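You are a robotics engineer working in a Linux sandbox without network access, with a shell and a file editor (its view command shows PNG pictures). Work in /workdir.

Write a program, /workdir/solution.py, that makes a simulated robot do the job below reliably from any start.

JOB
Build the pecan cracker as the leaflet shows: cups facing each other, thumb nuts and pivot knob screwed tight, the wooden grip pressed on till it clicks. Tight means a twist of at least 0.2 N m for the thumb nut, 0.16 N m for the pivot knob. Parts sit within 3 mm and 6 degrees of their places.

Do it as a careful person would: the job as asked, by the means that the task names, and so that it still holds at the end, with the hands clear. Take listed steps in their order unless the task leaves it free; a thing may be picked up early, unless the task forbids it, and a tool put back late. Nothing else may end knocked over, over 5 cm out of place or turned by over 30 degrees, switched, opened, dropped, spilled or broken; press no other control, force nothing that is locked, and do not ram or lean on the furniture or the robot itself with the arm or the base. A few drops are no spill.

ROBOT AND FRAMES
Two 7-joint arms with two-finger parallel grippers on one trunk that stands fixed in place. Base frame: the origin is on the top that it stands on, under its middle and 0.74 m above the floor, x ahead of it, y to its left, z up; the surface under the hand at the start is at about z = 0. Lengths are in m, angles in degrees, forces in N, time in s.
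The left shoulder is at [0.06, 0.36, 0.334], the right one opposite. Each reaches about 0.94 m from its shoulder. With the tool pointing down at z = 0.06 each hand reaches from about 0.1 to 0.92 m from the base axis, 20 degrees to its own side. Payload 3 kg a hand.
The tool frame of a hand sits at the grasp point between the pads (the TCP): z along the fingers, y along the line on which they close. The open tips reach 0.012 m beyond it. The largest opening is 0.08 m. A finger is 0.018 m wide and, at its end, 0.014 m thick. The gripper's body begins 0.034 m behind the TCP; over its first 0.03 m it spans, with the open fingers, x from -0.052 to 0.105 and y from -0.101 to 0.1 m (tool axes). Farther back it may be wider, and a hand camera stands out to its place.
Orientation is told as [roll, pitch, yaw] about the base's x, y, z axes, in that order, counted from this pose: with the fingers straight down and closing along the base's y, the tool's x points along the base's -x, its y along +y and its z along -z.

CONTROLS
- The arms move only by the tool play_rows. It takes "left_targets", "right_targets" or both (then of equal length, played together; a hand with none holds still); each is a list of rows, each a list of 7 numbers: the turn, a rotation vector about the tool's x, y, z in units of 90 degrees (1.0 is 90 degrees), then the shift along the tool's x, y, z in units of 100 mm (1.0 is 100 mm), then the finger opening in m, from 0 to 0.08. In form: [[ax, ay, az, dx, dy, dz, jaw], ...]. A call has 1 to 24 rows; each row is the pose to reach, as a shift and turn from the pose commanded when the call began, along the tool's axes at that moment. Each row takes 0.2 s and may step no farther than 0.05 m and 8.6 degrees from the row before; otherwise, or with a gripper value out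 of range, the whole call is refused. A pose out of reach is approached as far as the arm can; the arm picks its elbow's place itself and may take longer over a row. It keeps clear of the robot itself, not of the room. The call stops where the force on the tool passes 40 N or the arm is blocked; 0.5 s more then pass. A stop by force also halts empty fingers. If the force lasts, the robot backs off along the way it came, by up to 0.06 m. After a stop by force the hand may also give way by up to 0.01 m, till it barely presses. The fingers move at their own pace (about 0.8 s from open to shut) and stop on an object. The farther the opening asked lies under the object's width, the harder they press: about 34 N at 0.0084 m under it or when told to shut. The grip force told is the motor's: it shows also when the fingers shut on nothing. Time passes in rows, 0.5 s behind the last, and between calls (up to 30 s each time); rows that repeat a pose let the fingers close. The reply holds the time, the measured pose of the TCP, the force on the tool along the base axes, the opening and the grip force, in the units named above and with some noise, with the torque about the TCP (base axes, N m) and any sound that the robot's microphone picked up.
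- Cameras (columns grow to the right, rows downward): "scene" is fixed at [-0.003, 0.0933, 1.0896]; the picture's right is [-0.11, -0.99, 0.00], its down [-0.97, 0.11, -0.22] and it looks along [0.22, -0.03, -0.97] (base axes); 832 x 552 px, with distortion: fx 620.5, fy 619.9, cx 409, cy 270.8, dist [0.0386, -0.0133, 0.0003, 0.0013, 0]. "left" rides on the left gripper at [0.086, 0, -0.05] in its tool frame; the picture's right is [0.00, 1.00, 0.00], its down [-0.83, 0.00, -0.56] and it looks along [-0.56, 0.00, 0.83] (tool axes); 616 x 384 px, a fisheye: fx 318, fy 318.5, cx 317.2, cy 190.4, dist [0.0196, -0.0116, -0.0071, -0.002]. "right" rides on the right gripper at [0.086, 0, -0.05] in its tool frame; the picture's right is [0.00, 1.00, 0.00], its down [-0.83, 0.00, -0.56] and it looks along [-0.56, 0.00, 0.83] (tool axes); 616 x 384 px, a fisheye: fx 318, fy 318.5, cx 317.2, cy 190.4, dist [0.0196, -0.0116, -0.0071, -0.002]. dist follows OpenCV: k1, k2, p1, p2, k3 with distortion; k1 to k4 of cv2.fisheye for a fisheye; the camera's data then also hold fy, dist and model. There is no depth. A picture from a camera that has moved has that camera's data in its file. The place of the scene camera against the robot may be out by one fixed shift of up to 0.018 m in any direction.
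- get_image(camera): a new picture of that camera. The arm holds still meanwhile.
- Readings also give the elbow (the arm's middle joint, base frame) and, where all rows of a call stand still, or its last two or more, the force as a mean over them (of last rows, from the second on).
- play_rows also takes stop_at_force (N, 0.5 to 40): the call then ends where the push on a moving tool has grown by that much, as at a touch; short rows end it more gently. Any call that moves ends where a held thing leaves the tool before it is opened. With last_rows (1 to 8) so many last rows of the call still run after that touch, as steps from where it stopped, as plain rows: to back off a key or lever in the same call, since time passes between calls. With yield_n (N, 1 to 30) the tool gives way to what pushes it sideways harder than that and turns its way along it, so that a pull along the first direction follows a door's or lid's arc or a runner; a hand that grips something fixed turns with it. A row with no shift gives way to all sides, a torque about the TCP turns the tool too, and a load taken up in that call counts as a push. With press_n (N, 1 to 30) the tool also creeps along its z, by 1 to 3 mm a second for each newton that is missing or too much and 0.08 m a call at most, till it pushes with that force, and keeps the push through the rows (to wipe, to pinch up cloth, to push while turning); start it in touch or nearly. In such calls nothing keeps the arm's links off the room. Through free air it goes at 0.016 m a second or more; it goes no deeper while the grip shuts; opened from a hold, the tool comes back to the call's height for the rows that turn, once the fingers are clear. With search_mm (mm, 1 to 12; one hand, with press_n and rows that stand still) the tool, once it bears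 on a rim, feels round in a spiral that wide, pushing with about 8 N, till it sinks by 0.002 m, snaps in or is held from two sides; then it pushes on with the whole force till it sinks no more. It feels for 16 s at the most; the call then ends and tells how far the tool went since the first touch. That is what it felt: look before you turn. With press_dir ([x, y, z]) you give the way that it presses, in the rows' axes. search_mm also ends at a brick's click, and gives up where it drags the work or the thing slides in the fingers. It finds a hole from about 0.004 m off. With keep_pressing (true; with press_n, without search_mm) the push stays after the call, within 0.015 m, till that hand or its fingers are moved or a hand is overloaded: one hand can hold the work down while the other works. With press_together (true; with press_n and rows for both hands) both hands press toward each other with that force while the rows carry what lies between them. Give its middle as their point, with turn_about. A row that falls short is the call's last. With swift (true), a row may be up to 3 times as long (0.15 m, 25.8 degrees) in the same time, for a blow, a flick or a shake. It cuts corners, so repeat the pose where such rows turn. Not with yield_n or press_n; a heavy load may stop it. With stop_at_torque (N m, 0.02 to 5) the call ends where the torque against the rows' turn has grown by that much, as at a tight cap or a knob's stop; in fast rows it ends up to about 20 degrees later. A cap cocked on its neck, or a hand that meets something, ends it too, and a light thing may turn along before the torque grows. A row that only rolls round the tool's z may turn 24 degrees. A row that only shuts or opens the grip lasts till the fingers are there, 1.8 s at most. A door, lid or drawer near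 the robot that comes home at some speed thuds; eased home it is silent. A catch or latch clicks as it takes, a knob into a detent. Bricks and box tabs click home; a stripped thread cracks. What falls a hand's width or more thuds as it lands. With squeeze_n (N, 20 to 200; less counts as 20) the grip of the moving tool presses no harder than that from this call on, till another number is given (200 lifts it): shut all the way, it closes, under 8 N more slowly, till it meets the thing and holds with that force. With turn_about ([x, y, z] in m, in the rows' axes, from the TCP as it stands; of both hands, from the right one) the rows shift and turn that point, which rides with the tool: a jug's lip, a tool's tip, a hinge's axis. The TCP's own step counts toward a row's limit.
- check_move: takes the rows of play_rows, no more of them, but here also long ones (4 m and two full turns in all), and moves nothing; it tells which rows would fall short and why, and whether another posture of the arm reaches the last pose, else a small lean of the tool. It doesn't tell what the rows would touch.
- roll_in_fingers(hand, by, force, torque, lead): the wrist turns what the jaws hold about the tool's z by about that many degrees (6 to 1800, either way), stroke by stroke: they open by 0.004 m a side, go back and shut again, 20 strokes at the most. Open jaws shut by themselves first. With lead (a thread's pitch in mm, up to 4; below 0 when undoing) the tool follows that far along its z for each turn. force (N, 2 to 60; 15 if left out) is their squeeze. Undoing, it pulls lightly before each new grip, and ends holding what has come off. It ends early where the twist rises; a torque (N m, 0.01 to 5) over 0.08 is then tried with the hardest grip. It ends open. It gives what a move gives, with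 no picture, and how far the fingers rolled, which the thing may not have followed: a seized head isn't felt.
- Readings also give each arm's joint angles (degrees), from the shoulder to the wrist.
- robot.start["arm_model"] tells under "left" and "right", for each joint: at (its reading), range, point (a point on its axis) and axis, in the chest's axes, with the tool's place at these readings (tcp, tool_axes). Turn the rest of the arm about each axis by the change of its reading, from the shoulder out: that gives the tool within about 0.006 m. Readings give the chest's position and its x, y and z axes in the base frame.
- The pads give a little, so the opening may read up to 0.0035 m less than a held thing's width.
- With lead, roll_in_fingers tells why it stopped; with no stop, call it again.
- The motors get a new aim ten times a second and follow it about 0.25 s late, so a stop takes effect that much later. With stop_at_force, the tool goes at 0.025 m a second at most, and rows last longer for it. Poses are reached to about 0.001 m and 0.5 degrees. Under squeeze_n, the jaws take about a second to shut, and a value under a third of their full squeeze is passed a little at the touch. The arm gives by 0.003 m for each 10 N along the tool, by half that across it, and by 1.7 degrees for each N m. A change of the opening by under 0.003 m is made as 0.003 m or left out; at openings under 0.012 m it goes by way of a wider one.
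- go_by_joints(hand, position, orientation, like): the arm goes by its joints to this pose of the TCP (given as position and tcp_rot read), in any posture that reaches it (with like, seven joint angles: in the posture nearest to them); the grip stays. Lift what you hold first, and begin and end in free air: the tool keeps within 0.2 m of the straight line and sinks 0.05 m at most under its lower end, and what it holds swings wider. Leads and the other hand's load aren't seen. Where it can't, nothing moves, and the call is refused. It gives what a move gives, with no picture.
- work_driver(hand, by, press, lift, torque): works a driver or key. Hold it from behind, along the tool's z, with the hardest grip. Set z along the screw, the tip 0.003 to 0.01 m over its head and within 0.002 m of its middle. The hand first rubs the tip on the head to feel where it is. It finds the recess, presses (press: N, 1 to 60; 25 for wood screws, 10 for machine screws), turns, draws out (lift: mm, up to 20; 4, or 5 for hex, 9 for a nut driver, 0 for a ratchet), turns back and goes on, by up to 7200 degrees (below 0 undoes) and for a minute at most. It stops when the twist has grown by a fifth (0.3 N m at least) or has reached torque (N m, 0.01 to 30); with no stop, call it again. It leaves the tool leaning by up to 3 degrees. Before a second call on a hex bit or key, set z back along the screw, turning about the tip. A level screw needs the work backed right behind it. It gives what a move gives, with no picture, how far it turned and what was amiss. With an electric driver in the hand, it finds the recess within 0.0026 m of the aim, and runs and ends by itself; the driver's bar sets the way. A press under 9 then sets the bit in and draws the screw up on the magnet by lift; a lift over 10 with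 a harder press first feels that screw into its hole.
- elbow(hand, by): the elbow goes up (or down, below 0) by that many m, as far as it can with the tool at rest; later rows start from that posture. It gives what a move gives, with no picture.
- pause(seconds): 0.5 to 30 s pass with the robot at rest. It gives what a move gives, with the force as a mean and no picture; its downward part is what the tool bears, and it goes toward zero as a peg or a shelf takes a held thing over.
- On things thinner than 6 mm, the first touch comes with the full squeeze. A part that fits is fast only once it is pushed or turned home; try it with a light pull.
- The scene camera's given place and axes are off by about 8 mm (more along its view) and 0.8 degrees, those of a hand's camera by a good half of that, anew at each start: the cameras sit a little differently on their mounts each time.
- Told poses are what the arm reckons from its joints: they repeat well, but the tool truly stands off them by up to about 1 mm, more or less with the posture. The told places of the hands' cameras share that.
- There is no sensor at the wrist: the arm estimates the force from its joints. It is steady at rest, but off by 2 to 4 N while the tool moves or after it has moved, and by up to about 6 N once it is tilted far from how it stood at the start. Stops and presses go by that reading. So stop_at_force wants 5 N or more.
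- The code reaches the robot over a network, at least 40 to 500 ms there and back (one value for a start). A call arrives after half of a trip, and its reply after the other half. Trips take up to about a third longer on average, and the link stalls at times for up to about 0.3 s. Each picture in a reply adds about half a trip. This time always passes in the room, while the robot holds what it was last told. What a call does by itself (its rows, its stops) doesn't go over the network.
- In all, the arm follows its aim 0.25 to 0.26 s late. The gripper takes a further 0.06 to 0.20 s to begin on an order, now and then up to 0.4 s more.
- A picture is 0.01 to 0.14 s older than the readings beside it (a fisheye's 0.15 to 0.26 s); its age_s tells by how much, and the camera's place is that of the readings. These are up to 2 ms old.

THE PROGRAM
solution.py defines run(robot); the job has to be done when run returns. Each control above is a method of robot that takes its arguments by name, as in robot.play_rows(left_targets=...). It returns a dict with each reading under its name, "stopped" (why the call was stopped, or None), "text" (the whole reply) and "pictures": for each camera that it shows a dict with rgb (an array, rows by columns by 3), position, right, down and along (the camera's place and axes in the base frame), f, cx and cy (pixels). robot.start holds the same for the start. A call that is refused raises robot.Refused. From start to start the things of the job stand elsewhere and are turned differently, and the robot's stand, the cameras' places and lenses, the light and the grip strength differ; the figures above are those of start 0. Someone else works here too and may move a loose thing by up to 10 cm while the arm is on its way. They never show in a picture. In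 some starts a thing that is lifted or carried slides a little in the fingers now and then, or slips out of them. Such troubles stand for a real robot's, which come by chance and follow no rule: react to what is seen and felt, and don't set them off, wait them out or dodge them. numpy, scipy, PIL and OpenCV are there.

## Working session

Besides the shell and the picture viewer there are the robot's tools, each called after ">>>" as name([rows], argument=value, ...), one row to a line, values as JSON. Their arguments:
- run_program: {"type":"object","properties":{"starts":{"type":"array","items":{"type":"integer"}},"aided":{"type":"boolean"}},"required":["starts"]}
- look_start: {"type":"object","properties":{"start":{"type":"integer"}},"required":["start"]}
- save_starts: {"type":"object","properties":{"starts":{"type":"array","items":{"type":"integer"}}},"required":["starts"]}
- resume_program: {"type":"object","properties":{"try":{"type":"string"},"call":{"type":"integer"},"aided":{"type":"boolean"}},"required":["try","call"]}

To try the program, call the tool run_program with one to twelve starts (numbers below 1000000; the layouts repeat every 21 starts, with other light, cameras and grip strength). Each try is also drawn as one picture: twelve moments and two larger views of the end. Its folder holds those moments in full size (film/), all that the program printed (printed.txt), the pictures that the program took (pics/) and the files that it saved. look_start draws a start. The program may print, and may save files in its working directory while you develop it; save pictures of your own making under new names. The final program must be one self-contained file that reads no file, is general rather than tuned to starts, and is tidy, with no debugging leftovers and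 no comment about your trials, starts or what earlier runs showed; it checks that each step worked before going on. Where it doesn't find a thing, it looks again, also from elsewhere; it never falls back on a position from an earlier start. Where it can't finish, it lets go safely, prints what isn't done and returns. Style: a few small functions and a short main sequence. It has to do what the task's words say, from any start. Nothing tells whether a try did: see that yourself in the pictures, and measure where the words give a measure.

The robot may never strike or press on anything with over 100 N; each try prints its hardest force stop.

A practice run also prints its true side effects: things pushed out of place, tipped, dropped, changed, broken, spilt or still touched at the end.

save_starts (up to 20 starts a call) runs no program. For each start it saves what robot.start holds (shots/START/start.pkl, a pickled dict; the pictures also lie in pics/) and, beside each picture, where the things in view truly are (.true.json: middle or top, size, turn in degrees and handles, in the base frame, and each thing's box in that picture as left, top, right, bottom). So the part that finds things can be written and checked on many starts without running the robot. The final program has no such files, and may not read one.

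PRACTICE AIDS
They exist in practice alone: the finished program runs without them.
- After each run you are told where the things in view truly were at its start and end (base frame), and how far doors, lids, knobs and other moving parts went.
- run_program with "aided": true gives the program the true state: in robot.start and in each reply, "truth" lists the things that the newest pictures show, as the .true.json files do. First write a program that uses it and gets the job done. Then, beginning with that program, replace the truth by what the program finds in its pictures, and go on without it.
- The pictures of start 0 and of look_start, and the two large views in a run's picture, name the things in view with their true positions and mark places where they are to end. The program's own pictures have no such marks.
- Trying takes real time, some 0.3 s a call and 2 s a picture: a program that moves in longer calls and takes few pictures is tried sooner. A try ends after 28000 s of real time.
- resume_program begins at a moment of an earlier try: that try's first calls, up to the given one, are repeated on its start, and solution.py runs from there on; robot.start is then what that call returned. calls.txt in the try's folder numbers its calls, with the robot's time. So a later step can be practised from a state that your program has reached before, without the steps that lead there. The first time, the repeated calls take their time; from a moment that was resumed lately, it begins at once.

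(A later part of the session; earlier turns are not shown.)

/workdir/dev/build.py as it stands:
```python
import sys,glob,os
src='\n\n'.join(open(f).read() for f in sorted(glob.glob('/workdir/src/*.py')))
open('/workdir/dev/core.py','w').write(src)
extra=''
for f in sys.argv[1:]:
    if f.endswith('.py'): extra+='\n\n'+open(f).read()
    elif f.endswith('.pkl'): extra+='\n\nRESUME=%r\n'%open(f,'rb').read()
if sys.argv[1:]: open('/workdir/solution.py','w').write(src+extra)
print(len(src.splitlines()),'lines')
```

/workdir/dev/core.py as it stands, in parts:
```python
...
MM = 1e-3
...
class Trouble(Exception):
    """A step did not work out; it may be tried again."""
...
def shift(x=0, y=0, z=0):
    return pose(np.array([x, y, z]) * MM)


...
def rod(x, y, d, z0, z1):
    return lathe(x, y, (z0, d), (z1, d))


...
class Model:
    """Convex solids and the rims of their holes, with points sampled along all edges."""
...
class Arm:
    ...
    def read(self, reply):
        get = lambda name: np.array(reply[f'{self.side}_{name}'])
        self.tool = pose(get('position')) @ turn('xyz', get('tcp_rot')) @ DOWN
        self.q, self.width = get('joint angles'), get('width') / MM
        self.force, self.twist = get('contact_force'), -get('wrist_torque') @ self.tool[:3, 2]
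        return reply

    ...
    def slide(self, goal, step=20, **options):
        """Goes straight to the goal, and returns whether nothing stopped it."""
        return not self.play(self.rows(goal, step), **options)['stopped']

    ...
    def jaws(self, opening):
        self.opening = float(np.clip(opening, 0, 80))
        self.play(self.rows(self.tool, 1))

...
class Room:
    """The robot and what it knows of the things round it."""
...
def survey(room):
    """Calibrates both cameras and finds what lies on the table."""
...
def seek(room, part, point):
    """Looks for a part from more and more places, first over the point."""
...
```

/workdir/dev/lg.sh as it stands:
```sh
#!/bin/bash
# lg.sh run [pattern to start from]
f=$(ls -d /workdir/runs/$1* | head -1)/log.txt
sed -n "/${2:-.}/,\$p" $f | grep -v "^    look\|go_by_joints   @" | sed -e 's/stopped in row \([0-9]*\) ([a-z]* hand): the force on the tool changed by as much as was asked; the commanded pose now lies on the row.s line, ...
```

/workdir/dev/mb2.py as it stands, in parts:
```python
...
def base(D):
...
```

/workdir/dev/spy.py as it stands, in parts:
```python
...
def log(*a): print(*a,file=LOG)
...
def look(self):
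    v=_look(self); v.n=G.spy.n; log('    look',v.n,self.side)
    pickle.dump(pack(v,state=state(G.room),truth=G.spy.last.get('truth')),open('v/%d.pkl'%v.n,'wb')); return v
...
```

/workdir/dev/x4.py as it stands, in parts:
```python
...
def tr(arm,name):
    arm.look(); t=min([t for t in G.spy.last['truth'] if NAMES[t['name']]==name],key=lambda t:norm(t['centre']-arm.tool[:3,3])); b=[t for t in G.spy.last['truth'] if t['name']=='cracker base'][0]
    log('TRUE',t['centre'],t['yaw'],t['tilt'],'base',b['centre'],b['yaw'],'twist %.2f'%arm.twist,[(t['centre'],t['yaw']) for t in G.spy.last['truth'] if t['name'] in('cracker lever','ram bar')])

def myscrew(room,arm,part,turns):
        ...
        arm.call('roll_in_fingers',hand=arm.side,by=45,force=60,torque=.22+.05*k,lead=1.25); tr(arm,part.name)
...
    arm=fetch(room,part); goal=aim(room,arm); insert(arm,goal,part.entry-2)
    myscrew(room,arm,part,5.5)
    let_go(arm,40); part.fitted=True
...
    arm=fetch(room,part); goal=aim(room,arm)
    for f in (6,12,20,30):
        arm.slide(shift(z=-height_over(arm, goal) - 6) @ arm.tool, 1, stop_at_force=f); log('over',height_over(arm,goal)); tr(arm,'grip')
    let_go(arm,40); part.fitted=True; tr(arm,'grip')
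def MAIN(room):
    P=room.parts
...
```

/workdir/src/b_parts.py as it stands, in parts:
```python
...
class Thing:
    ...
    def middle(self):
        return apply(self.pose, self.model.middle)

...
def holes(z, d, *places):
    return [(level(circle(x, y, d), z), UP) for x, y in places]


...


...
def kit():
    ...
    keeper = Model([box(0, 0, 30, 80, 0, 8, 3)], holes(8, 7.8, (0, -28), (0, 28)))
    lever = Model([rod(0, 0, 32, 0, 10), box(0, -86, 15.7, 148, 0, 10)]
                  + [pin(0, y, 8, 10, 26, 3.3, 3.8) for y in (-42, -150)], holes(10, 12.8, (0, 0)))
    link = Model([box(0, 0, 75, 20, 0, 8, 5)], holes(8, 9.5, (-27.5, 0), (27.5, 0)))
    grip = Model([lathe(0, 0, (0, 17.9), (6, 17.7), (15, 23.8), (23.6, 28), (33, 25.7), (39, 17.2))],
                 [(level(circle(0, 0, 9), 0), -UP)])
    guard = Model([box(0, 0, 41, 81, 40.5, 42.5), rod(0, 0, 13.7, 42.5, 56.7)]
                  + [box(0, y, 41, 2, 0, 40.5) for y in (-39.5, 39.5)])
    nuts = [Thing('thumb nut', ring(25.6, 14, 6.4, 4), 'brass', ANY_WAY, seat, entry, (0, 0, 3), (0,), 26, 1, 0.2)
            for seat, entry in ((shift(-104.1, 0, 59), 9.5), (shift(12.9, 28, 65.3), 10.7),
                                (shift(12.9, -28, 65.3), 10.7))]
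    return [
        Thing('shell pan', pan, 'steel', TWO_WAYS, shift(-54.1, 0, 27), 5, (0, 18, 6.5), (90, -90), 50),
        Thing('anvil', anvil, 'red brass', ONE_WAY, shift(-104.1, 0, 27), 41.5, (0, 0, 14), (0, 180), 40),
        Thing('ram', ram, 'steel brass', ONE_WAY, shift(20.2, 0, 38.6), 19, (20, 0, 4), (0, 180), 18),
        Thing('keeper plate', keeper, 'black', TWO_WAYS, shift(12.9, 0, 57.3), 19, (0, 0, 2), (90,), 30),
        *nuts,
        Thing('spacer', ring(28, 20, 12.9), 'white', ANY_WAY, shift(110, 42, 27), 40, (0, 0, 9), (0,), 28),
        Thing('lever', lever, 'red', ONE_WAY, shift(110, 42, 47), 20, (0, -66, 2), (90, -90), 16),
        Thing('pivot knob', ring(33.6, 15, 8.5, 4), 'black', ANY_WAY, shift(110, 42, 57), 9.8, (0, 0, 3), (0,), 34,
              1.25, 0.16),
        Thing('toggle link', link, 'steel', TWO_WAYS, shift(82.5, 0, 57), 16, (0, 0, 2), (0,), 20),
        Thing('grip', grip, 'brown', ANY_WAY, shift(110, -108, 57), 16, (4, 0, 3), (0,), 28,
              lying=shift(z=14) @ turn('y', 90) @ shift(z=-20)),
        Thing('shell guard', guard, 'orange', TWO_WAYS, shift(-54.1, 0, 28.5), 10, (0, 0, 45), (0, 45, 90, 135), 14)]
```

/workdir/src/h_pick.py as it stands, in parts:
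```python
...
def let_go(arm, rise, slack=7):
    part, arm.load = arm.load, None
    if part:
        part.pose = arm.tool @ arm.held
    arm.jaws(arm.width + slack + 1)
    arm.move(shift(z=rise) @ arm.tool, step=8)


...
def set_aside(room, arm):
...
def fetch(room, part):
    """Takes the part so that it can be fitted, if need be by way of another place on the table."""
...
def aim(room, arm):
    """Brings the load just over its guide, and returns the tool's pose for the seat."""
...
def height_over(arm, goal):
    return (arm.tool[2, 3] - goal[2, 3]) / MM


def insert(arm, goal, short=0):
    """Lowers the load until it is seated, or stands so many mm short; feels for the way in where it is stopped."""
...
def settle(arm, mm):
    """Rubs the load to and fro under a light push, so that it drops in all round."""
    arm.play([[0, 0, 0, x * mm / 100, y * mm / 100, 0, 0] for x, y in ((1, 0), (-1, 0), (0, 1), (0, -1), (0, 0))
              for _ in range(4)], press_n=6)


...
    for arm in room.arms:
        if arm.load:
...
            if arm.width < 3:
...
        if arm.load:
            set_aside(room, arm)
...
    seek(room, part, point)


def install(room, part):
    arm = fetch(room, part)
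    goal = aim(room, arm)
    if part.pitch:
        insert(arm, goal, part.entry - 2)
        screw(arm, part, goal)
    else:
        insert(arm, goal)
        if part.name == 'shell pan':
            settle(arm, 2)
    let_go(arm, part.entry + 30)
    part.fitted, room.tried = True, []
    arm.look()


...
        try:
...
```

View /workdir/tmp/a.jpg

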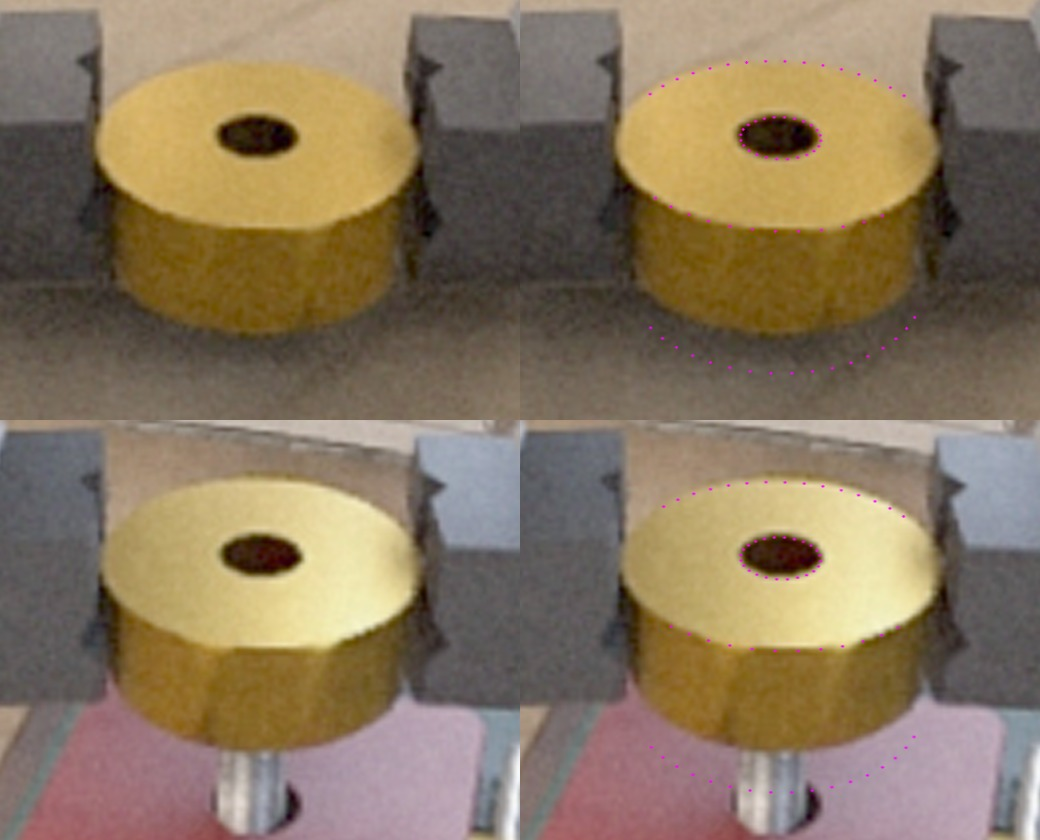

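```bash
cd /workdir && export OPENBLAS_NUM_THREADS=1 && python3 - <<'E'
import re
p='src/b_parts.py'; s=open(p).read()
s=s.replace('''def ring(d, height, hole):
    return Model([rod(0, 0, d, 0, height)], holes(height, hole, (0, 0)))
''','''def ring(d, height, hole, boss=0):
    return Model([rod(0, 0, d, boss, height)] + [rod(0, 0, 12, 0, boss)] * (boss > 0), holes(height, hole, (0, 0)))
''')
s=s.replace("ring(25.6, 14, 6.4)","ring(25.6, 14, 6.4, 4)").replace("ring(33.6, 15, 8.5)","ring(33.6, 15, 8.5, 4)")
open(p,'w').write(s)
p='src/h_pick.py'; s=open(p).read()
i=s.index('def screw(')
s=s[:i]+'''def recover(room, part):
    """Gets the hands free after a trouble, and finds out anew where the part is."""
    point = part.middle() if part.pose is not None else room.base.middle()
    for arm in room.arms:
        if arm.load:
            point = arm.tool[:3, 3]
            if arm.width < 3:
                arm.load = None
        if not arm.load and arm.opening == 0:
            arm.jaws(arm.width + 10)
        if arm.tool[2, 3] < 0.13:
            arm.slide(shift(z=140 - arm.tool[2, 3] / MM) @ arm.tool, 8)
        if arm.load:
            set_aside(room, arm)
            point = part.middle()
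    seek(room, part, point)


def install(room, part):
    arm = fetch(room, part)
    goal = aim(room, arm)
    if part.pitch:
        insert(arm, goal, part.entry - 2)
        screw(arm, part, goal)
    else:
        insert(arm, goal)
        if part.name == 'shell pan':
            settle(arm, 2)
    let_go(arm, part.entry + 30)
    part.fitted, room.tried = True, []
    arm.look()


def persist(room, part, step):
    for attempt in range(4):
        try:
            return step(room, part)
        except Trouble as trouble:
            print(f'{part.name}: {trouble}')
            recover(room, part)
    raise Trouble('no')


def run(robot):
    room = Room(robot)
    survey(room)
    for part in room.parts:
        persist(room, part, install)
'''
open(p,'w').write(s)
p='dev/x4.py'; s=open(p).read()
i=s.index('def MAIN(')
s=s[:i]+'''def knob(room,part):
    arm=fetch(room,part); goal=aim(room,arm); insert(arm,goal,part.entry-2)
    myscrew(room,arm,part,5.5)
    let_go(arm,40); part.fitted=True
def grip(room,part):
    arm=fetch(room,part); goal=aim(room,arm)
    for f in (6,12,20,30):
        arm.slide(shift(z=-height_over(arm, goal) - 6) @ arm.tool, 1, stop_at_force=f); log('over',height_over(arm,goal)); tr(arm,'grip')
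    let_go(arm,40); part.fitted=True; tr(arm,'grip')
def MAIN(room):
    P=room.parts
    for k in (2,7,8): persist(room,P[k],install)
    persist(room,P[9],knob)
    persist(room,P[10],install)
    persist(room,P[11],grip)
    persist(room,P[0],install); persist(room,P[12],install)
'''
open(p,'w').write(s)
E
python3 dev/build.py dev/spy.py dev/x4.py runs/012_start0/v/state48.pkl
```

```text
1295 lines
```

>>> resume_program(try="012_start0", call=48, aided=true)

```text
start 0: the program ran to its end; ended at 914 s after 556 calls; force stops 1, the hardest at 40 N; side effects: cracker tray is still touched; picture: runs/021_start0/film.png
truly, at the start (base frame, m): cracker base middle [0.355, 0.05, 0.038], turned -90.0 degrees; shell pan middle [0.456, 0.353, 0.006], turned -99.0 degrees; anvil block middle [0.239, 0.307, 0.016], turned -154.0 degrees; ram bar middle [0.147, 0.066, 0.017], turned 159.0 degrees; keeper plate middle [0.117, 0.19, 0.004], turned 15.0 degrees; pivot spacer middle [0.235, -0.095, 0.01], turned -140.0 degrees; cracker lever middle [0.312, -0.176, 0.013], turned -76.0 degrees; toggle link middle [0.514, -0.288, 0.004], turned 125.0 degrees; shell guard middle [0.293, 0.393, 0.029], turned -109.0 degrees; thumb nut middle [0.488, 0.179, 0.007], turned 45.0 degrees; thumb nut middle [0.464, 0.11, 0.007], turned 91.0 degrees; thumb nut middle [0.411, 0.277, 0.007], turned -102.0 degrees; pivot knob middle [0.174, -0.038, 0.008], turned 146.0 degrees; lever grip middle [0.026, -0.18, 0.014], turned -23.0 degrees; leaflet middle [0.631, 0.02, 0.133], turned -90.0 degrees
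truly, at the end (base frame, m): cracker base middle [0.355, 0.05, 0.038], turned -90.0 degrees; shell pan middle [0.456, 0.354, 0.132], turned -99.0 degrees; anvil block middle [0.239, 0.307, 0.016], turned -154.0 degrees; ram bar middle [0.355, 0.035, 0.056], turned -90.0 degrees; keeper plate middle [0.117, 0.19, 0.004], turned 15.0 degrees; pivot spacer middle [0.396, -0.06, 0.037], turned -109.0 degrees; cracker lever middle [0.325, -0.06, 0.06], turned -90.0 degrees; toggle link middle [0.355, -0.031, 0.061], turned 90.0 degrees; shell guard middle [0.293, 0.393, 0.029], turned -109.0 degrees; thumb nut middle [0.488, 0.179, 0.007], turned 45.0 degrees; thumb nut middle [0.464, 0.11, 0.007], turned 91.0 degrees; thumb nut middle [0.411, 0.277, 0.007], turned -102.0 degrees; pivot knob middle [0.396, -0.06, 0.065], turned 150.0 degrees; lever grip middle [0.247, -0.06, 0.077], turned -64.0 degrees; leaflet middle [0.631, 0.02, 0.133], turned -90.0 degrees
ram: the hand met something
grip: there is no free way for the arm
grip: it is not where it was
shell pan: the place is out of reach
EXC Trouble('the place is out of reach')
```

```bash
cd /workdir; W=230 N=60 dev/lg.sh 021 | cut -c1-230
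```

```text
# 48 install ram
 direct_ways ram 0 [] 0.2s
 rough_ways ram 52 [('r', 0.8, 36), ('r', 0.8, 36), ('r', 0.8, 36)] 1.4s
# 48 pick ram
 > 51 88s r 1x[ 0. 0. -0.] @ [143.7 66. 78.6] [0.1, -0.2, 159.1] w35.4 F [-2.8, 0.5, 1.9] T 0.13 
 fit ram [53] (4, 4, 0.5) -> 0.80 moved [-0.4 -0.7 -0. ] [ 0. 0. -0.1]
 merit ram 0.80
 > 54 90s r 2x[0.1 0.7 7.9] sf @ [143.8 65. 71.2] [0.0, 0.3, 158.6] w35.4 F [-1.8, 0.5, 1.7] T -0.08 
 > 55 94s r 15x[-0.7 -0.2 57.4] sf @ [143.7 65.3 13.5] [0.0, 0.0, 159.0] w35.4 F [-2.8, 0.8, 2.5] T -0.01 
 fit ram [53, 57] (1.5, 1.5, 0.5) -> 0.83 moved [0. 0.1 0.2] [-0. -0. 0.2]
 merit ram 0.81
 > 58 96s r 1x[-0. -0.2 -0.4] sf @ [143.5 65.3 13.6] [0.0, 0.0, 159.0] w35.4 F [-2.8, 0.8, 2.6] T -0.01 
 > 59 97s r 1x[0. 0. 0.] @ [143.6 65.8 13.6] [0.1, 0.0, 159.0] w17.7 F [-2.7, 0.8, 1.9] T 0.01 
 fit ram [61] (0.3, 0.5, 0.2) -> 0.73 moved [-0. 0.2 -0.1] [0. 0.1 0.1]
 > 62 99s r 4x[ 0. 0. -65.] @ [143.8 65.6 73.4] [0.0, 0.0, 159.0] w0.0 F [-0.5, 0.0, 0.7] T -0.42 stopped in row 4 (right hand): the held thing left the tool; the commanded pose is now the measured one
!! TROUBLE in install ram : the hand met something
# 62 recover ram
 > 63 100s r 1x[-0. 0. 0.] @ [143.9 65.6 73.3] [0.0, 0.0, 159.0] w9.9 F [-0.6, 0.4, 0.8] T -0.41 
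 > 64 103s r 9x[ -0. 0. -66.7] @ [143.7 65.2 140. ] [0.0, 0.0, 158.9] w9.9 F [-1.7, 0.7, 1.8] T -0.4 
# 64 seek ram
 sightings ram [('0.68', [146.0, 64.0, 17.0]), ('0.44', [136.0, 67.0, 17.0]), ('0.22', [7.0, 283.0, 17.0]), ('0.20', [18.0, 277.0, 17.0])] 3.1s
# 69 install ram
 direct_ways ram 0 [] 0.1s
 rough_ways ram 56 [('r', 0.8, 36), ('l', 1.3, 36), ('l', 1.3, 36)] 1.5s
# 69 pick ram
 > 73 124s r 1x[-0. 0. 0.] @ [144.2 64.6 81.1] [-0.1, 15.0, -17.9] w36.0 F [-2.7, 2.2, 1.2] T 0.16 
 fit ram [75] (4, 4, 0.5) -> 0.79 moved [-0.2 -1.2 -0.1] [0. 0. 0.1]
 merit ram 0.78
 > 76 127s r 3x[-2.2 -1.2 8. ] sf @ [143.8 63.4 72.7] [-0.1, 15.0, -17.9] w36.0 F [-2.5, 0.7, 0.7] T 0.07 
 > 77 130s r 15x[-14.8 0.1 54.9] sf @ [144.3 63.6 15.9] [0.3, 15.1, -18.1] w36.0 F [-2.5, 1.9, 1.0] T 0.03 
 fit ram [75, 79] (1.5, 1.5, 0.5) -> 0.69 moved [ 0.1 -0. 0.1] [ 0. 0. -0.1]
 merit ram 0.59
 > 80 132s r 1x[ 0.3 -0.3 0.1] sf @ [144.3 63.6 16. ] [0.2, 15.1, -18.1] w36.0 F [-2.5, 1.9, 1.0] T 0.02 
 > 81 134s r 1x[-0. 0. 0.] @ [143.5 63.3 15.6] [-0.3, 15.0, -18.2] w17.7 F [-2.4, 0.3, 1.1] T -0.04 
 fit ram [83] (0.3, 0.5, 0.2) -> 0.65 moved [0.3 0. 0.1] [ 0. -0. 0.]
 > 84 136s r 4x[ 16.7 -0.2 -62.8] @ [143.3 62.6 80.4] [-0.2, 14.9, -18.2] w17.7 F [-0.9, -0.5, -1.7] T -0.31 
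# 84 set_aside right
 spare_ways right 2 [('r', 0.1, 28), ('r', 0.3, 28)] 1.6s
# 87 check_hold right
 fit ram [87] (0.15, 0.15, 0.15) -> 0.74 moved [ 0.1 -0. 0.1] [ 0. -0.1 -0. ]
 fit ram [87] (3, 0.4, 3) -> 0.77 moved [0.7 0.1 0.1] [ 0.1 0.3 -0.1]
 > 88 141s r 2x[-9.4 0.4 34.2] @ [198.8 80.2 45.4] [-0.2, 15.1, -18.2] w17.7 F [-1.3, -0.1, -3.3] T -0.2 
 > 89 145s r 16x[-8. 0.2 30.9] sf @ [198.5 80.1 16. ] [-0.3, 15.1, -18.2] w17.7 F [-2.4, -1.0, -1.3] T -0.17 TOUCH
# 89 let_go right
 > 90 146s r 1x[ 0. 0. -0.] @ [198.5 80.1 16. ] [-0.3, 15.1, -18.2] w28.7 F [-2.1, -1.6, 1.3] T -0.21 
 > 91 148s r 9x[ 16.9 -0.3 -62.8] @ [198.6 80.9 80.4] [-0.2, 15.1, -18.2] w28.7 F [-2.1, 1.0, 0.5] T -0.14 
 direct_ways ram 4 [('r', 1.1, 36), ('r', 1.8, 36), ('r', 2.7, 27)] 0.3s
# 91 pick ram
 > 93 151s r 1x[ 0. -0. -0.] @ [176.8 87.9 81. ] [-0.2, 0.1, -17.8] w35.7 F [-3.7, 1.7, -0.3] T -0.24 
 fit ram [95] (4, 4, 0.5) -> 0.76 moved [-1. -0.1 -0.2] [-0. 0. -0.1]
 merit ram 0.55
 > 96 154s r 3x[ 1.5 -0.7 8.3] sf @ [174.4 87.6 72.5] [0.2, 0.2, -18.3] w35.7 F [-2.1, 0.9, 1.6] T 0.16 
 > 97 157s r 15x[-0.9 0.1 56.7] sf @ [175.3 87.4 15.8] [-0.2, -0.4, -18.3] w35.7 F [-2.3, -0.2, 2.2] T 0.03 
 fit ram [95, 99] (1.5, 1.5, 0.5) -> 0.74 moved [ 1. -0.3 -0.2] [ 0. 0. -0.]
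 merit ram 0.73
 > 100 160s r 1x[-0.9 0.1 0.4] sf @ [176.4 87.5 16. ] [0.2, 0.0, -18.0] w35.7 F [-2.6, -0.6, 2.2] T -0.09 
 > 101 161s r 1x[0. 0. 0.] @ [176.4 87.3 16. ] [0.1, 0.0, -18.1] w17.7 F [-2.5, -0.1, 2.4] T -0.12 
 fit ram [103] (0.3, 0.5, 0.2) -> 0.73 moved [ 0. -0.1 -0. ] [ 0. 0. -0.3]
 > 104 163s r 4x[ 0. 0.1 -65. ] @ [176.5 87.1 81.1] [0.1, 0.1, -18.0] w17.7 F [-0.2, -1.0, -1.6] T -0.22 
# 104 aim right
```

View /workdir/runs/021_start0/film.png

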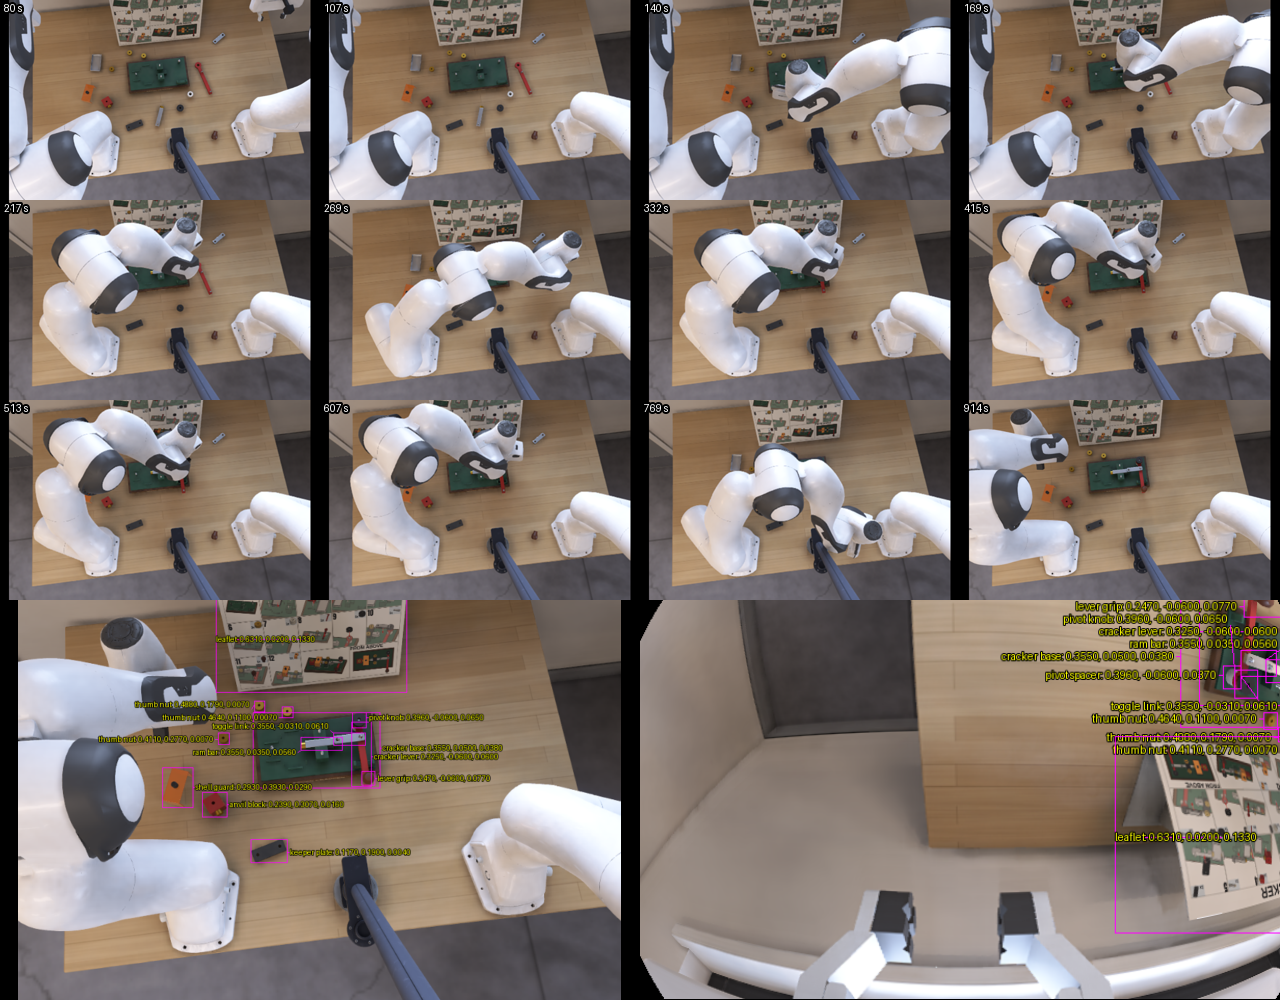

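```bash
cd /workdir && W=330 N=400 dev/lg.sh 021 'sector' | grep -v "fit \|merit" | awk '/install toggle/{exit} {print}' | sed -e "s/'force': 60, //" -e 's/F \[[^]]*\]//' -e 's/1x\[[^]]*\]//' | grep -v "w3[89]\.[0-9]  *T" | cut -c1-300 | head -120
```

```text
sector 40 35 [ 48.2 23.4 2.9 129.4 -2.5 27.2 -157.7]
 > 243 349s l 2x[0 0 0] {'press_n': 4} @ [396. -59.4 80.3] [0.0, 0.2, 114.3] w32.2  T -0.01 stops so far: 1, the hardest at 40 N
TRUE [0.397, -0.06, 0.073] 129.0 0 base [0.355, 0.05, 0.038] -90.0 twist 0.02 [([0.355, 0.035, 0.056], -90.0), ([0.324, -0.06, 0.06], -90.0)]
 > 249 355s l  @ [395.2 -60.3 73. ] [-0.2, 0.1, -171.2] w33.9  T 0.03 stops so far: 1, the hardest at 40 N
 > 250 357s l 4x[0 0 0] @ [396. -58.8 72.9] [-0.2, 0.1, 114.0] w33.9  T 0.09 stops so far: 1, the hardest at 40 N
total 110
TRUE [0.397, -0.06, 0.072] 54.0 0 base [0.355, 0.05, 0.038] -90.0 twist 0.09 [([0.355, 0.035, 0.056], -90.0), ([0.324, -0.06, 0.06], -90.0)]
 > 256 362s l  @ [395.5 -60.2 72.8] [-0.2, -0.2, -171.1] w32.8  T -0.03 stops so far: 1, the hardest at 40 N
 > 257 364s l 4x[0 0 0] @ [396.1 -59.2 72.3] [-0.1, -0.1, 113.5] w32.8  T 0.1 stops so far: 1, the hardest at 40 N
 > 262 374s l roll_in_fingers {'by': 45, 'torque': 0.22, 'lead': 1.25} @ [395.5 -58.5 72.3] [0.1, -0.1, 129.1] w50.8  T 0.01 stops so far: 1, the hardest at 40 N | fingers rolled: 45.0 | strokes: 1
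TRUE [0.397, -0.06, 0.072] -66.0 0 base [0.355, 0.05, 0.038] -90.0 twist 0.01 [([0.355, 0.035, 0.056], -90.0), ([0.324, -0.06, 0.06], -90.0)]
 > 268 381s l  @ [395.3 -60.5 72.5] [-0.1, -0.1, -171.2] w32.8  T -0.07 stops so far: 1, the hardest at 40 N
 > 269 382s l 4x[0 0 0] @ [395.8 -59.2 72.4] [-0.1, -0.1, 113.7] w32.8  T 0.07 stops so far: 1, the hardest at 40 N
 > 274 394s l roll_in_fingers {'by': 45, 'torque': 0.22, 'lead': 1.25} @ [394.9 -59.2 72.2] [-0.2, 0.4, 129.0] w50.8  T -0.03 stops so far: 1, the hardest at 40 N | fingers rolled: 45.0 | strokes: 1
TRUE [0.396, -0.06, 0.072] 174.0 0 base [0.355, 0.05, 0.038] -90.0 twist -0.03 [([0.355, 0.035, 0.056], -90.0), ([0.324, -0.06, 0.06], -90.0)]
 > 280 401s l  @ [395.5 -60.3 72.7] [0.2, 0.3, -171.4] w32.8  T 0.02 stops so far: 1, the hardest at 40 N
 > 281 402s l 4x[0 0 0] @ [396. -59.5 72.4] [0.0, 0.2, 113.4] w32.8  T 0.03 stops so far: 1, the hardest at 40 N
total 425
TRUE [0.396, -0.06, 0.071] 99.0 0 base [0.355, 0.05, 0.038] -90.0 twist 0.01 [([0.355, 0.035, 0.056], -90.0), ([0.324, -0.06, 0.06], -90.0)]
 > 288 415s l roll_in_fingers {'by': 45, 'torque': 0.22, 'lead': 1.25} @ [395.3 -59.9 72.6] [0.0, -0.5, 129.0] w50.8  T -0.06 stops so far: 1, the hardest at 40 N | fingers rolled: 45.0 | strokes: 1
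TRUE [0.396, -0.06, 0.071] 54.0 0 base [0.355, 0.05, 0.038] -90.0 twist -0.07 [([0.355, 0.035, 0.056], -90.0), ([0.324, -0.06, 0.06], -90.0)]
 > 294 422s l  @ [395.7 -60.3 72.2] [-0.1, 0.3, -171.3] w32.8  T -0.06 stops so far: 1, the hardest at 40 N
 > 295 423s l 4x[0 0 0] @ [396. -59.8 72. ] [-0.2, 0.2, 113.7] w32.8  T -0.05 stops so far: 1, the hardest at 40 N
 > 299 429s l  @ [395.9 -60.2 71.4] [0.0, -0.1, -171.2] w33.9  T 0.11 stops so far: 1, the hardest at 40 N
 > 300 430s l 4x[0 0 0] @ [396.1 -59.8 71.2] [0.0, -0.1, 114.1] w33.9  T -0.14 stops so far: 1, the hardest at 40 N
 > 304 435s l  @ [395.6 -60.4 72.5] [-0.1, 0.0, -171.0] w32.5  T -0.08 stops so far: 1, the hardest at 40 N
 > 305 436s l 4x[0 0 0] @ [395.7 -59.6 72.2] [-0.3, 0.0, 114.1] w32.5  T 0.02 stops so far: 1, the hardest at 40 N
total 695
TRUE [0.396, -0.06, 0.07] -171.0 0 base [0.355, 0.05, 0.038] -90.0 twist 0.00 [([0.355, 0.035, 0.056], -90.0), ([0.324, -0.06, 0.06], -90.0)]
 > 311 443s l  @ [395.3 -60.3 71.4] [-0.1, 0.1, -171.1] w33.9  T -0.01 stops so far: 1, the hardest at 40 N
 > 312 444s l 4x[0 0 0] @ [396.2 -59.2 71.3] [-0.3, 0.1, 113.7] w33.9  T 0.01 stops so far: 1, the hardest at 40 N
 > 316 449s l  @ [395.6 -60.4 72.1] [0.0, 0.2, -171.5] w32.2  T -0.13 stops so far: 1, the hardest at 40 N
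 > 317 450s l 4x[0 0 0] @ [395.8 -59.5 72. ] [-0.1, 0.2, 113.6] w32.2  T -0.04 stops so far: 1, the hardest at 40 N
 > 321 456s l  @ [395. -60.3 72.7] [0.1, 0.2, -171.1] w33.1  T -0.03 stops so far: 1, the hardest at 40 N
 > 322 457s l 4x[0 0 0] @ [395.6 -58.7 72.3] [0.0, -0.1, 113.6] w33.1  T 0.03 stops so far: 1, the hardest at 40 N
total 920
TRUE [0.396, -0.06, 0.07] -37.0 0 base [0.355, 0.05, 0.038] -90.0 twist 0.03 [([0.355, 0.035, 0.056], -90.0), ([0.324, -0.06, 0.06], -90.0)]
 > 328 463s l  @ [396.1 -60.1 72.2] [-0.1, -0.1, -170.8] w32.2  T 0.06 stops so far: 1, the hardest at 40 N
 > 329 465s l 4x[0 0 0] @ [396.2 -59.9 72. ] [-0.1, -0.3, 114.1] w32.2  T -0.02 stops so far: 1, the hardest at 40 N
 > 333 470s l  @ [395.8 -60.1 72.6] [0.0, 0.1, -171.0] w33.3  T -0.02 stops so far: 1, the hardest at 40 N
 > 334 471s l 4x[0 0 0] @ [396. -59.6 72.4] [-0.1, 0.0, 114.0] w33.3  T -0.06 stops so far: 1, the hardest at 40 N
 > 338 476s l  @ [395.3 -60.1 72. ] [0.1, 0.1, -171.1] w32.5  T 0.01 stops so far: 1, the hardest at 40 N
 > 339 478s l 4x[0 0 0] @ [396.1 -59.2 71.8] [0.0, 0.1, 114.1] w32.5  T -0.07 stops so far: 1, the hardest at 40 N
total 1145
TRUE [0.396, -0.06, 0.069] 98.0 0 base [0.355, 0.05, 0.038] -90.0 twist -0.07 [([0.355, 0.035, 0.056], -90.0), ([0.324, -0.06, 0.06], -90.0)]
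 > 345 484s l  @ [394.7 -60.2 72.2] [-0.1, 0.1, -171.1] w33.3  T -0.05 stops so far: 1, the hardest at 40 N
 > 346 485s l 4x[0 0 0] @ [395.6 -58.7 71.9] [-0.2, 0.0, 113.7] w33.3  T -0.08 stops so far: 1, the hardest at 40 N
total 1220
TRUE [0.396, -0.06, 0.069] 23.0 0 base [0.355, 0.05, 0.038] -90.0 twist -0.07 [([0.355, 0.035, 0.056], -90.0), ([0.324, -0.06, 0.06], -90.0)]
 > 352 491s l  @ [395.2 -60. 72.2] [0.1, 0.0, -171.0] w32.5  T -0.01 stops so far: 1, the hardest at 40 N
 > 353 493s l 4x[0 0 0] @ [395.7 -58.9 71.8] [0.0, 0.0, 113.8] w32.5  T -0.03 stops so far: 1, the hardest at 40 N
total 1295
TRUE [0.396, -0.06, 0.068] -52.0 0 base [0.355, 0.05, 0.038] -90.0 twist -0.02 [([0.355, 0.035, 0.056], -90.0), ([0.324, -0.06, 0.06], -90.0)]
 > 359 499s l  @ [396.2 -60. 73. ] [0.2, 0.2, -171.1] w33.1  T -0.03 stops so far: 1, the hardest at 40 N
 > 360 500s l 4x[0 0 0] @ [396.3 -59.9 72.8] [0.0, 0.2, 113.9] w33.1  T 0.02 stops so far: 1, the hardest at 40 N
total 1370
TRUE [0.396, -0.06, 0.068] -127.0 0 base [0.355, 0.05, 0.038] -90.0 twist 0.04 [([0.355, 0.035, 0.056], -90.0), ([0.324, -0.06, 0.06], -90.0)]
 > 367 508s l  @ [395.6 -59.9 72.3] [-0.2, 0.1, -170.6] w32.5  T 0.01 stops so far: 1, the hardest at 40 N
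 > 368 509s l 4x[0 0 0] @ [396. -59.5 72.1] [-0.1, 0.0, 114.3] w32.5  T -0.04 stops so far: 1, the hardest at 40 N
total 1445
TRUE [0.396, -0.06, 0.068] 158.0 0 base [0.355, 0.05, 0.038] -90.0 twist -0.04 [([0.355, 0.035, 0.056], -90.0), ([0.324, -0.06, 0.06], -90.0)]
 > 374 516s l  @ [395.4 -60. 71.8] [-0.1, 0.2, -171.3] w33.1  T -0.02 stops so far: 1, the hardest at 40 N
 > 375 517s l 4x[0 0 0] @ [395.9 -59.2 71.5] [-0.2, -0.1, 113.6] w33.1  T 0.01 stops so far: 1, the hardest at 40 N
total 1520
TRUE [0.396, -0.06, 0.068] 83.0 0 base [0.355, 0.05, 0.038] -90.0 twist 0.01 [([0.355, 0.035, 0.056], -90.0), ([0.324, -0.06, 0.06], -90.0)]
 > 381 523s l  @ [395.7 -59.8 72. ] [0.2, -0.1, -171.3] w32.5  T -0.02 stops so far: 1, the hardest at 40 N
 > 382 525s l 4x[0 0 0] @ [396.1 -59.5 71.7] [0.0, -0.1, 113.4] w32.5  T -0.08 stops so far: 1, the hardest at 40 N
total 1595
TRUE [0.396, -0.06, 0.067] 8.0 0 base [0.355, 0.05, 0.038] -90.0 twist -0.10 [([0.355, 0.035, 0.056], -90.0), ([0.324, -0.06, 0.06], -90.0)]
 > 388 531s l  @ [395.1 -60. 72.5] [-0.2, 0.1, -171.3] w33.1  T -0.05 stops so far: 1, the hardest at 40 N
 > 389 533s l 4x[0 0 0] @ [396.1 -59. 72.1] [-0.2, -0.3, 113.5] w33.1  T 0.02 stops so far: 1, the hardest at 40 N
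total 1670
TRUE [0.396, -0.06, 0.067] -68.0 0 base [0.355, 0.05, 0.038] -90.0 twist 0.03 [([0.355, 0.035, 0.056], -90.0), ([0.324, -0.06, 0.06], -90.0)]
 > 395 539s l  @ [395.1 -60. 72.7] [0.1, 0.3, -171.2] w32.5  T -0.02 stops so far: 1, the hardest at 40 N
 > 396 540s l 4x[0 0 0] @ [395.7 -58.6 72.1] [0.1, 0.2, 113.5] w32.5  T -0.02 stops so far: 1, the hardest at 40 N
total 1745
TRUE [0.396, -0.06, 0.067] -143.0 0 base [0.355, 0.05, 0.038] -90.0 twist -0.03 [([0.355, 0.035, 0.056], -90.0), ([0.324, -0.06, 0.06], -90.0)]
 > 402 546s l  @ [395.9 -60.2 72.1] [0.0, 0.0, -170.9] w33.1  T 0.0 stops so far: 1, the hardest at 40 N
 > 403 548s l 4x[0 0 0] @ [396.2 -59.7 71.9] [-0.1, -0.3, 113.8] w33.1  T -0.06 stops so far: 1, the hardest at 40 N
total 1820
TRUE [0.396, -0.06, 0.066] 142.0 0 base [0.355, 0.05, 0.038] -90.0 twist -0.09 [([0.355, 0.035, 0.056], -90.0), ([0.324, -0.06, 0.06], -90.0)]
 > 409 554s l  @ [395. -59.9 72.5] [0.1, 0.2, -171.1] w32.5  T -0.02 stops so far: 1, the hardest at 40 N
 > 410 555s l 4x[0 0 0] @ [395.7 -58.8 72.3] [-0.1, 0.2, 113.6] w32.5  T -0.02 stops so far: 1, the hardest at 40 N
total 1895
TRUE [0.396, -0.06, 0.066] 67.0 0 base [0.355, 0.05, 0.038] -90.0 twist -0.01 [([0.355, 0.035, 0.056], -90.0), ([0.324, -0.06, 0.06], -90.0)]
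 > 416 563s l  @ [395.8 -60. 72. ] [0.0, 0.3, -171.1] w33.1  T -0.02 stops so far: 1, the hardest at 40 N
 > 417 564s l 4x[0 0 0] @ [395.9 -59.3 71.6] [-0.1, 0.2, 113.8] w33.1  T 0.03 stops so far: 1, the hardest at 40 N
total 1970
TRUE [0.396, -0.06, 0.066] -8.0 0 base [0.355, 0.05, 0.038] -90.0 twist 0.04 [([0.355, 0.035, 0.056], -90.0), ([0.324, -0.06, 0.06], -90.0)]
 > 423 571s l  @ [396.2 -59.8 73.1] [-0.1, 0.3, -171.2] w32.5  T -0.04 stops so far: 1, the hardest at 40 N
 > 424 573s l 4x[0 0 0] @ [396.2 -59.8 72.9] [-0.1, 0.1, 114.0] w32.5  T -0.03 stops so far: 1, the hardest at 40 N
total 2045
TRUE [0.396, -0.06, 0.066] -82.0 0 base [0.355, 0.05, 0.038] -90.0 twist -0.02 [([0.355, 0.035, 0.056], -90.0), ([0.324, -0.06, 0.06], -90.0)]
 > 430 579s l  @ [395.4 -59.8 72.3] [0.1, 0.1, -171.0] w33.3  T -0.05 stops so far: 1, the hardest at 40 N
 > 431 581s l 4x[0 0 0] @ [396.1 -59. 72.1] [0.0, -0.1, 114.1] w33.3  T -0.09 stops so far: 1, the hardest at 40 N
total 2120
TRUE [0.396, -0.06, 0.065] -157.0 0 base [0.355, 0.05, 0.038] -90.0 twist -0.10 [([0.355, 0.035, 0.056], -90.0), ([0.324, -0.06, 0.06], -90.0)]
 > 437 587s l  @ [395.5 -59.9 72.1] [-0.3, 0.2, -171.3] w32.5  T -0.02 stops so far: 1, the hardest at 40 N
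 > 438 588s l 4x[0 0 0] @ [395.9 -59.1 72.1] [0.0, -0.2, 114.2] w33.1  T 0.33 stops so far: 1, the hardest at 40 N
total 2195
TRUE [0.396, -0.06, 0.065] 149.0 0 base [0.355, 0.05, 0.038] -90.0 twist 0.25 [([0.355, 0.035, 0.056], -90.0), ([0.324, -0.06, 0.06], -90.0)]
 > 445 607s l roll_in_fingers {'by': 45, 'torque': 0.22, 'lead': 1.25} @ [396.1 -59.8 72.8] [-0.2, -0.4, 169.6] w51.3  T 0.05 stops so far: 1, the hardest at 40 N | fingers rolled: 1.0 | strokes: 2 | stopped: the twist at the wrist rose to the torque asked for
TRUE [0.396, -0.06, 0.065] 152.0 0 base [0.355, 0.05, 0.038] -90.0 twist 0.05 [([0.355, 0.035, 0.056], -90.0), ([0.324, -0.06, 0.06], -90.0)]
 > 452 630s l roll_in_fingers {'by': 45, 'torque': 0.27, 'lead': 1.25} @ [395.7 -59.5 72.1] [-0.1, 0.2, 164.7] w50.5  T -0.09 stops so far: 1, the hardest at 40 N | fingers rolled: 1.0 | strokes: 2 | stopped: the twist at the wrist rose to the torque asked for
TRUE [0.396, -0.06, 0.065] 150.0 0 base [0.355, 0.05, 0.038] -90.0 twist -0.09 [([0.355, 0.035, 0.056], -90.0), ([0.324, -0.06, 0.06], -90.0)]
 > 459 652s l roll_in_fingers {'by': 45, 'torque': 0.32, 'lead': 1.25} @ [395.1 -59.4 71.7] [-0.1, 0.2, 163.7] w50.5  T 0.01 stops so far: 1, the hardest at 40 N | fingers rolled: 1.0 | strokes: 2 | stopped: the twist at the wrist rose to the torque asked for
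TRUE [0.396, -0.06, 0.065] 149.0 0 base [0.355, 0.05, 0.038] -90.0 twist 0.01 [([0.355, 0.035, 0.056], -90.0), ([0.324, -0.06, 0.06], -90.0)]
 > 466 676s l roll_in_fingers {'by': 45, 'torque': 0.37, 'lead': 1.25} @ [394.6 -59.2 72.9] [0.0, -0.2, 164.1] w51.3  T -0.03 stops so far: 1, the hardest at 40 N | fingers rolled: 1.0 | strokes: 2 | stopped: the twist at the wrist rose to the torque asked for
TRUE [0.396, -0.06, 0.065] 150.0 0 base [0.355, 0.05, 0.038] -90.0 twist -0.02 [([0.355, 0.035, 0.056], -90.0), ([0.324, -0.06, 0.06], -90.0)]
# 468 let_go left
 > 469 678s l  @ [394.6 -59.2 72.9] [0.0, -0.2, 164.1] w59.2  T -0.02 stops so far: 1, the hardest at 40 N
 > 470 680s l 5x[ -0.1 -0. -40. ] @ [394.9 -58.9 112.3] [0.0, -0.2, 164.1] w59.2  T -0.07 stops so far: 1, the hardest at 40 N
```

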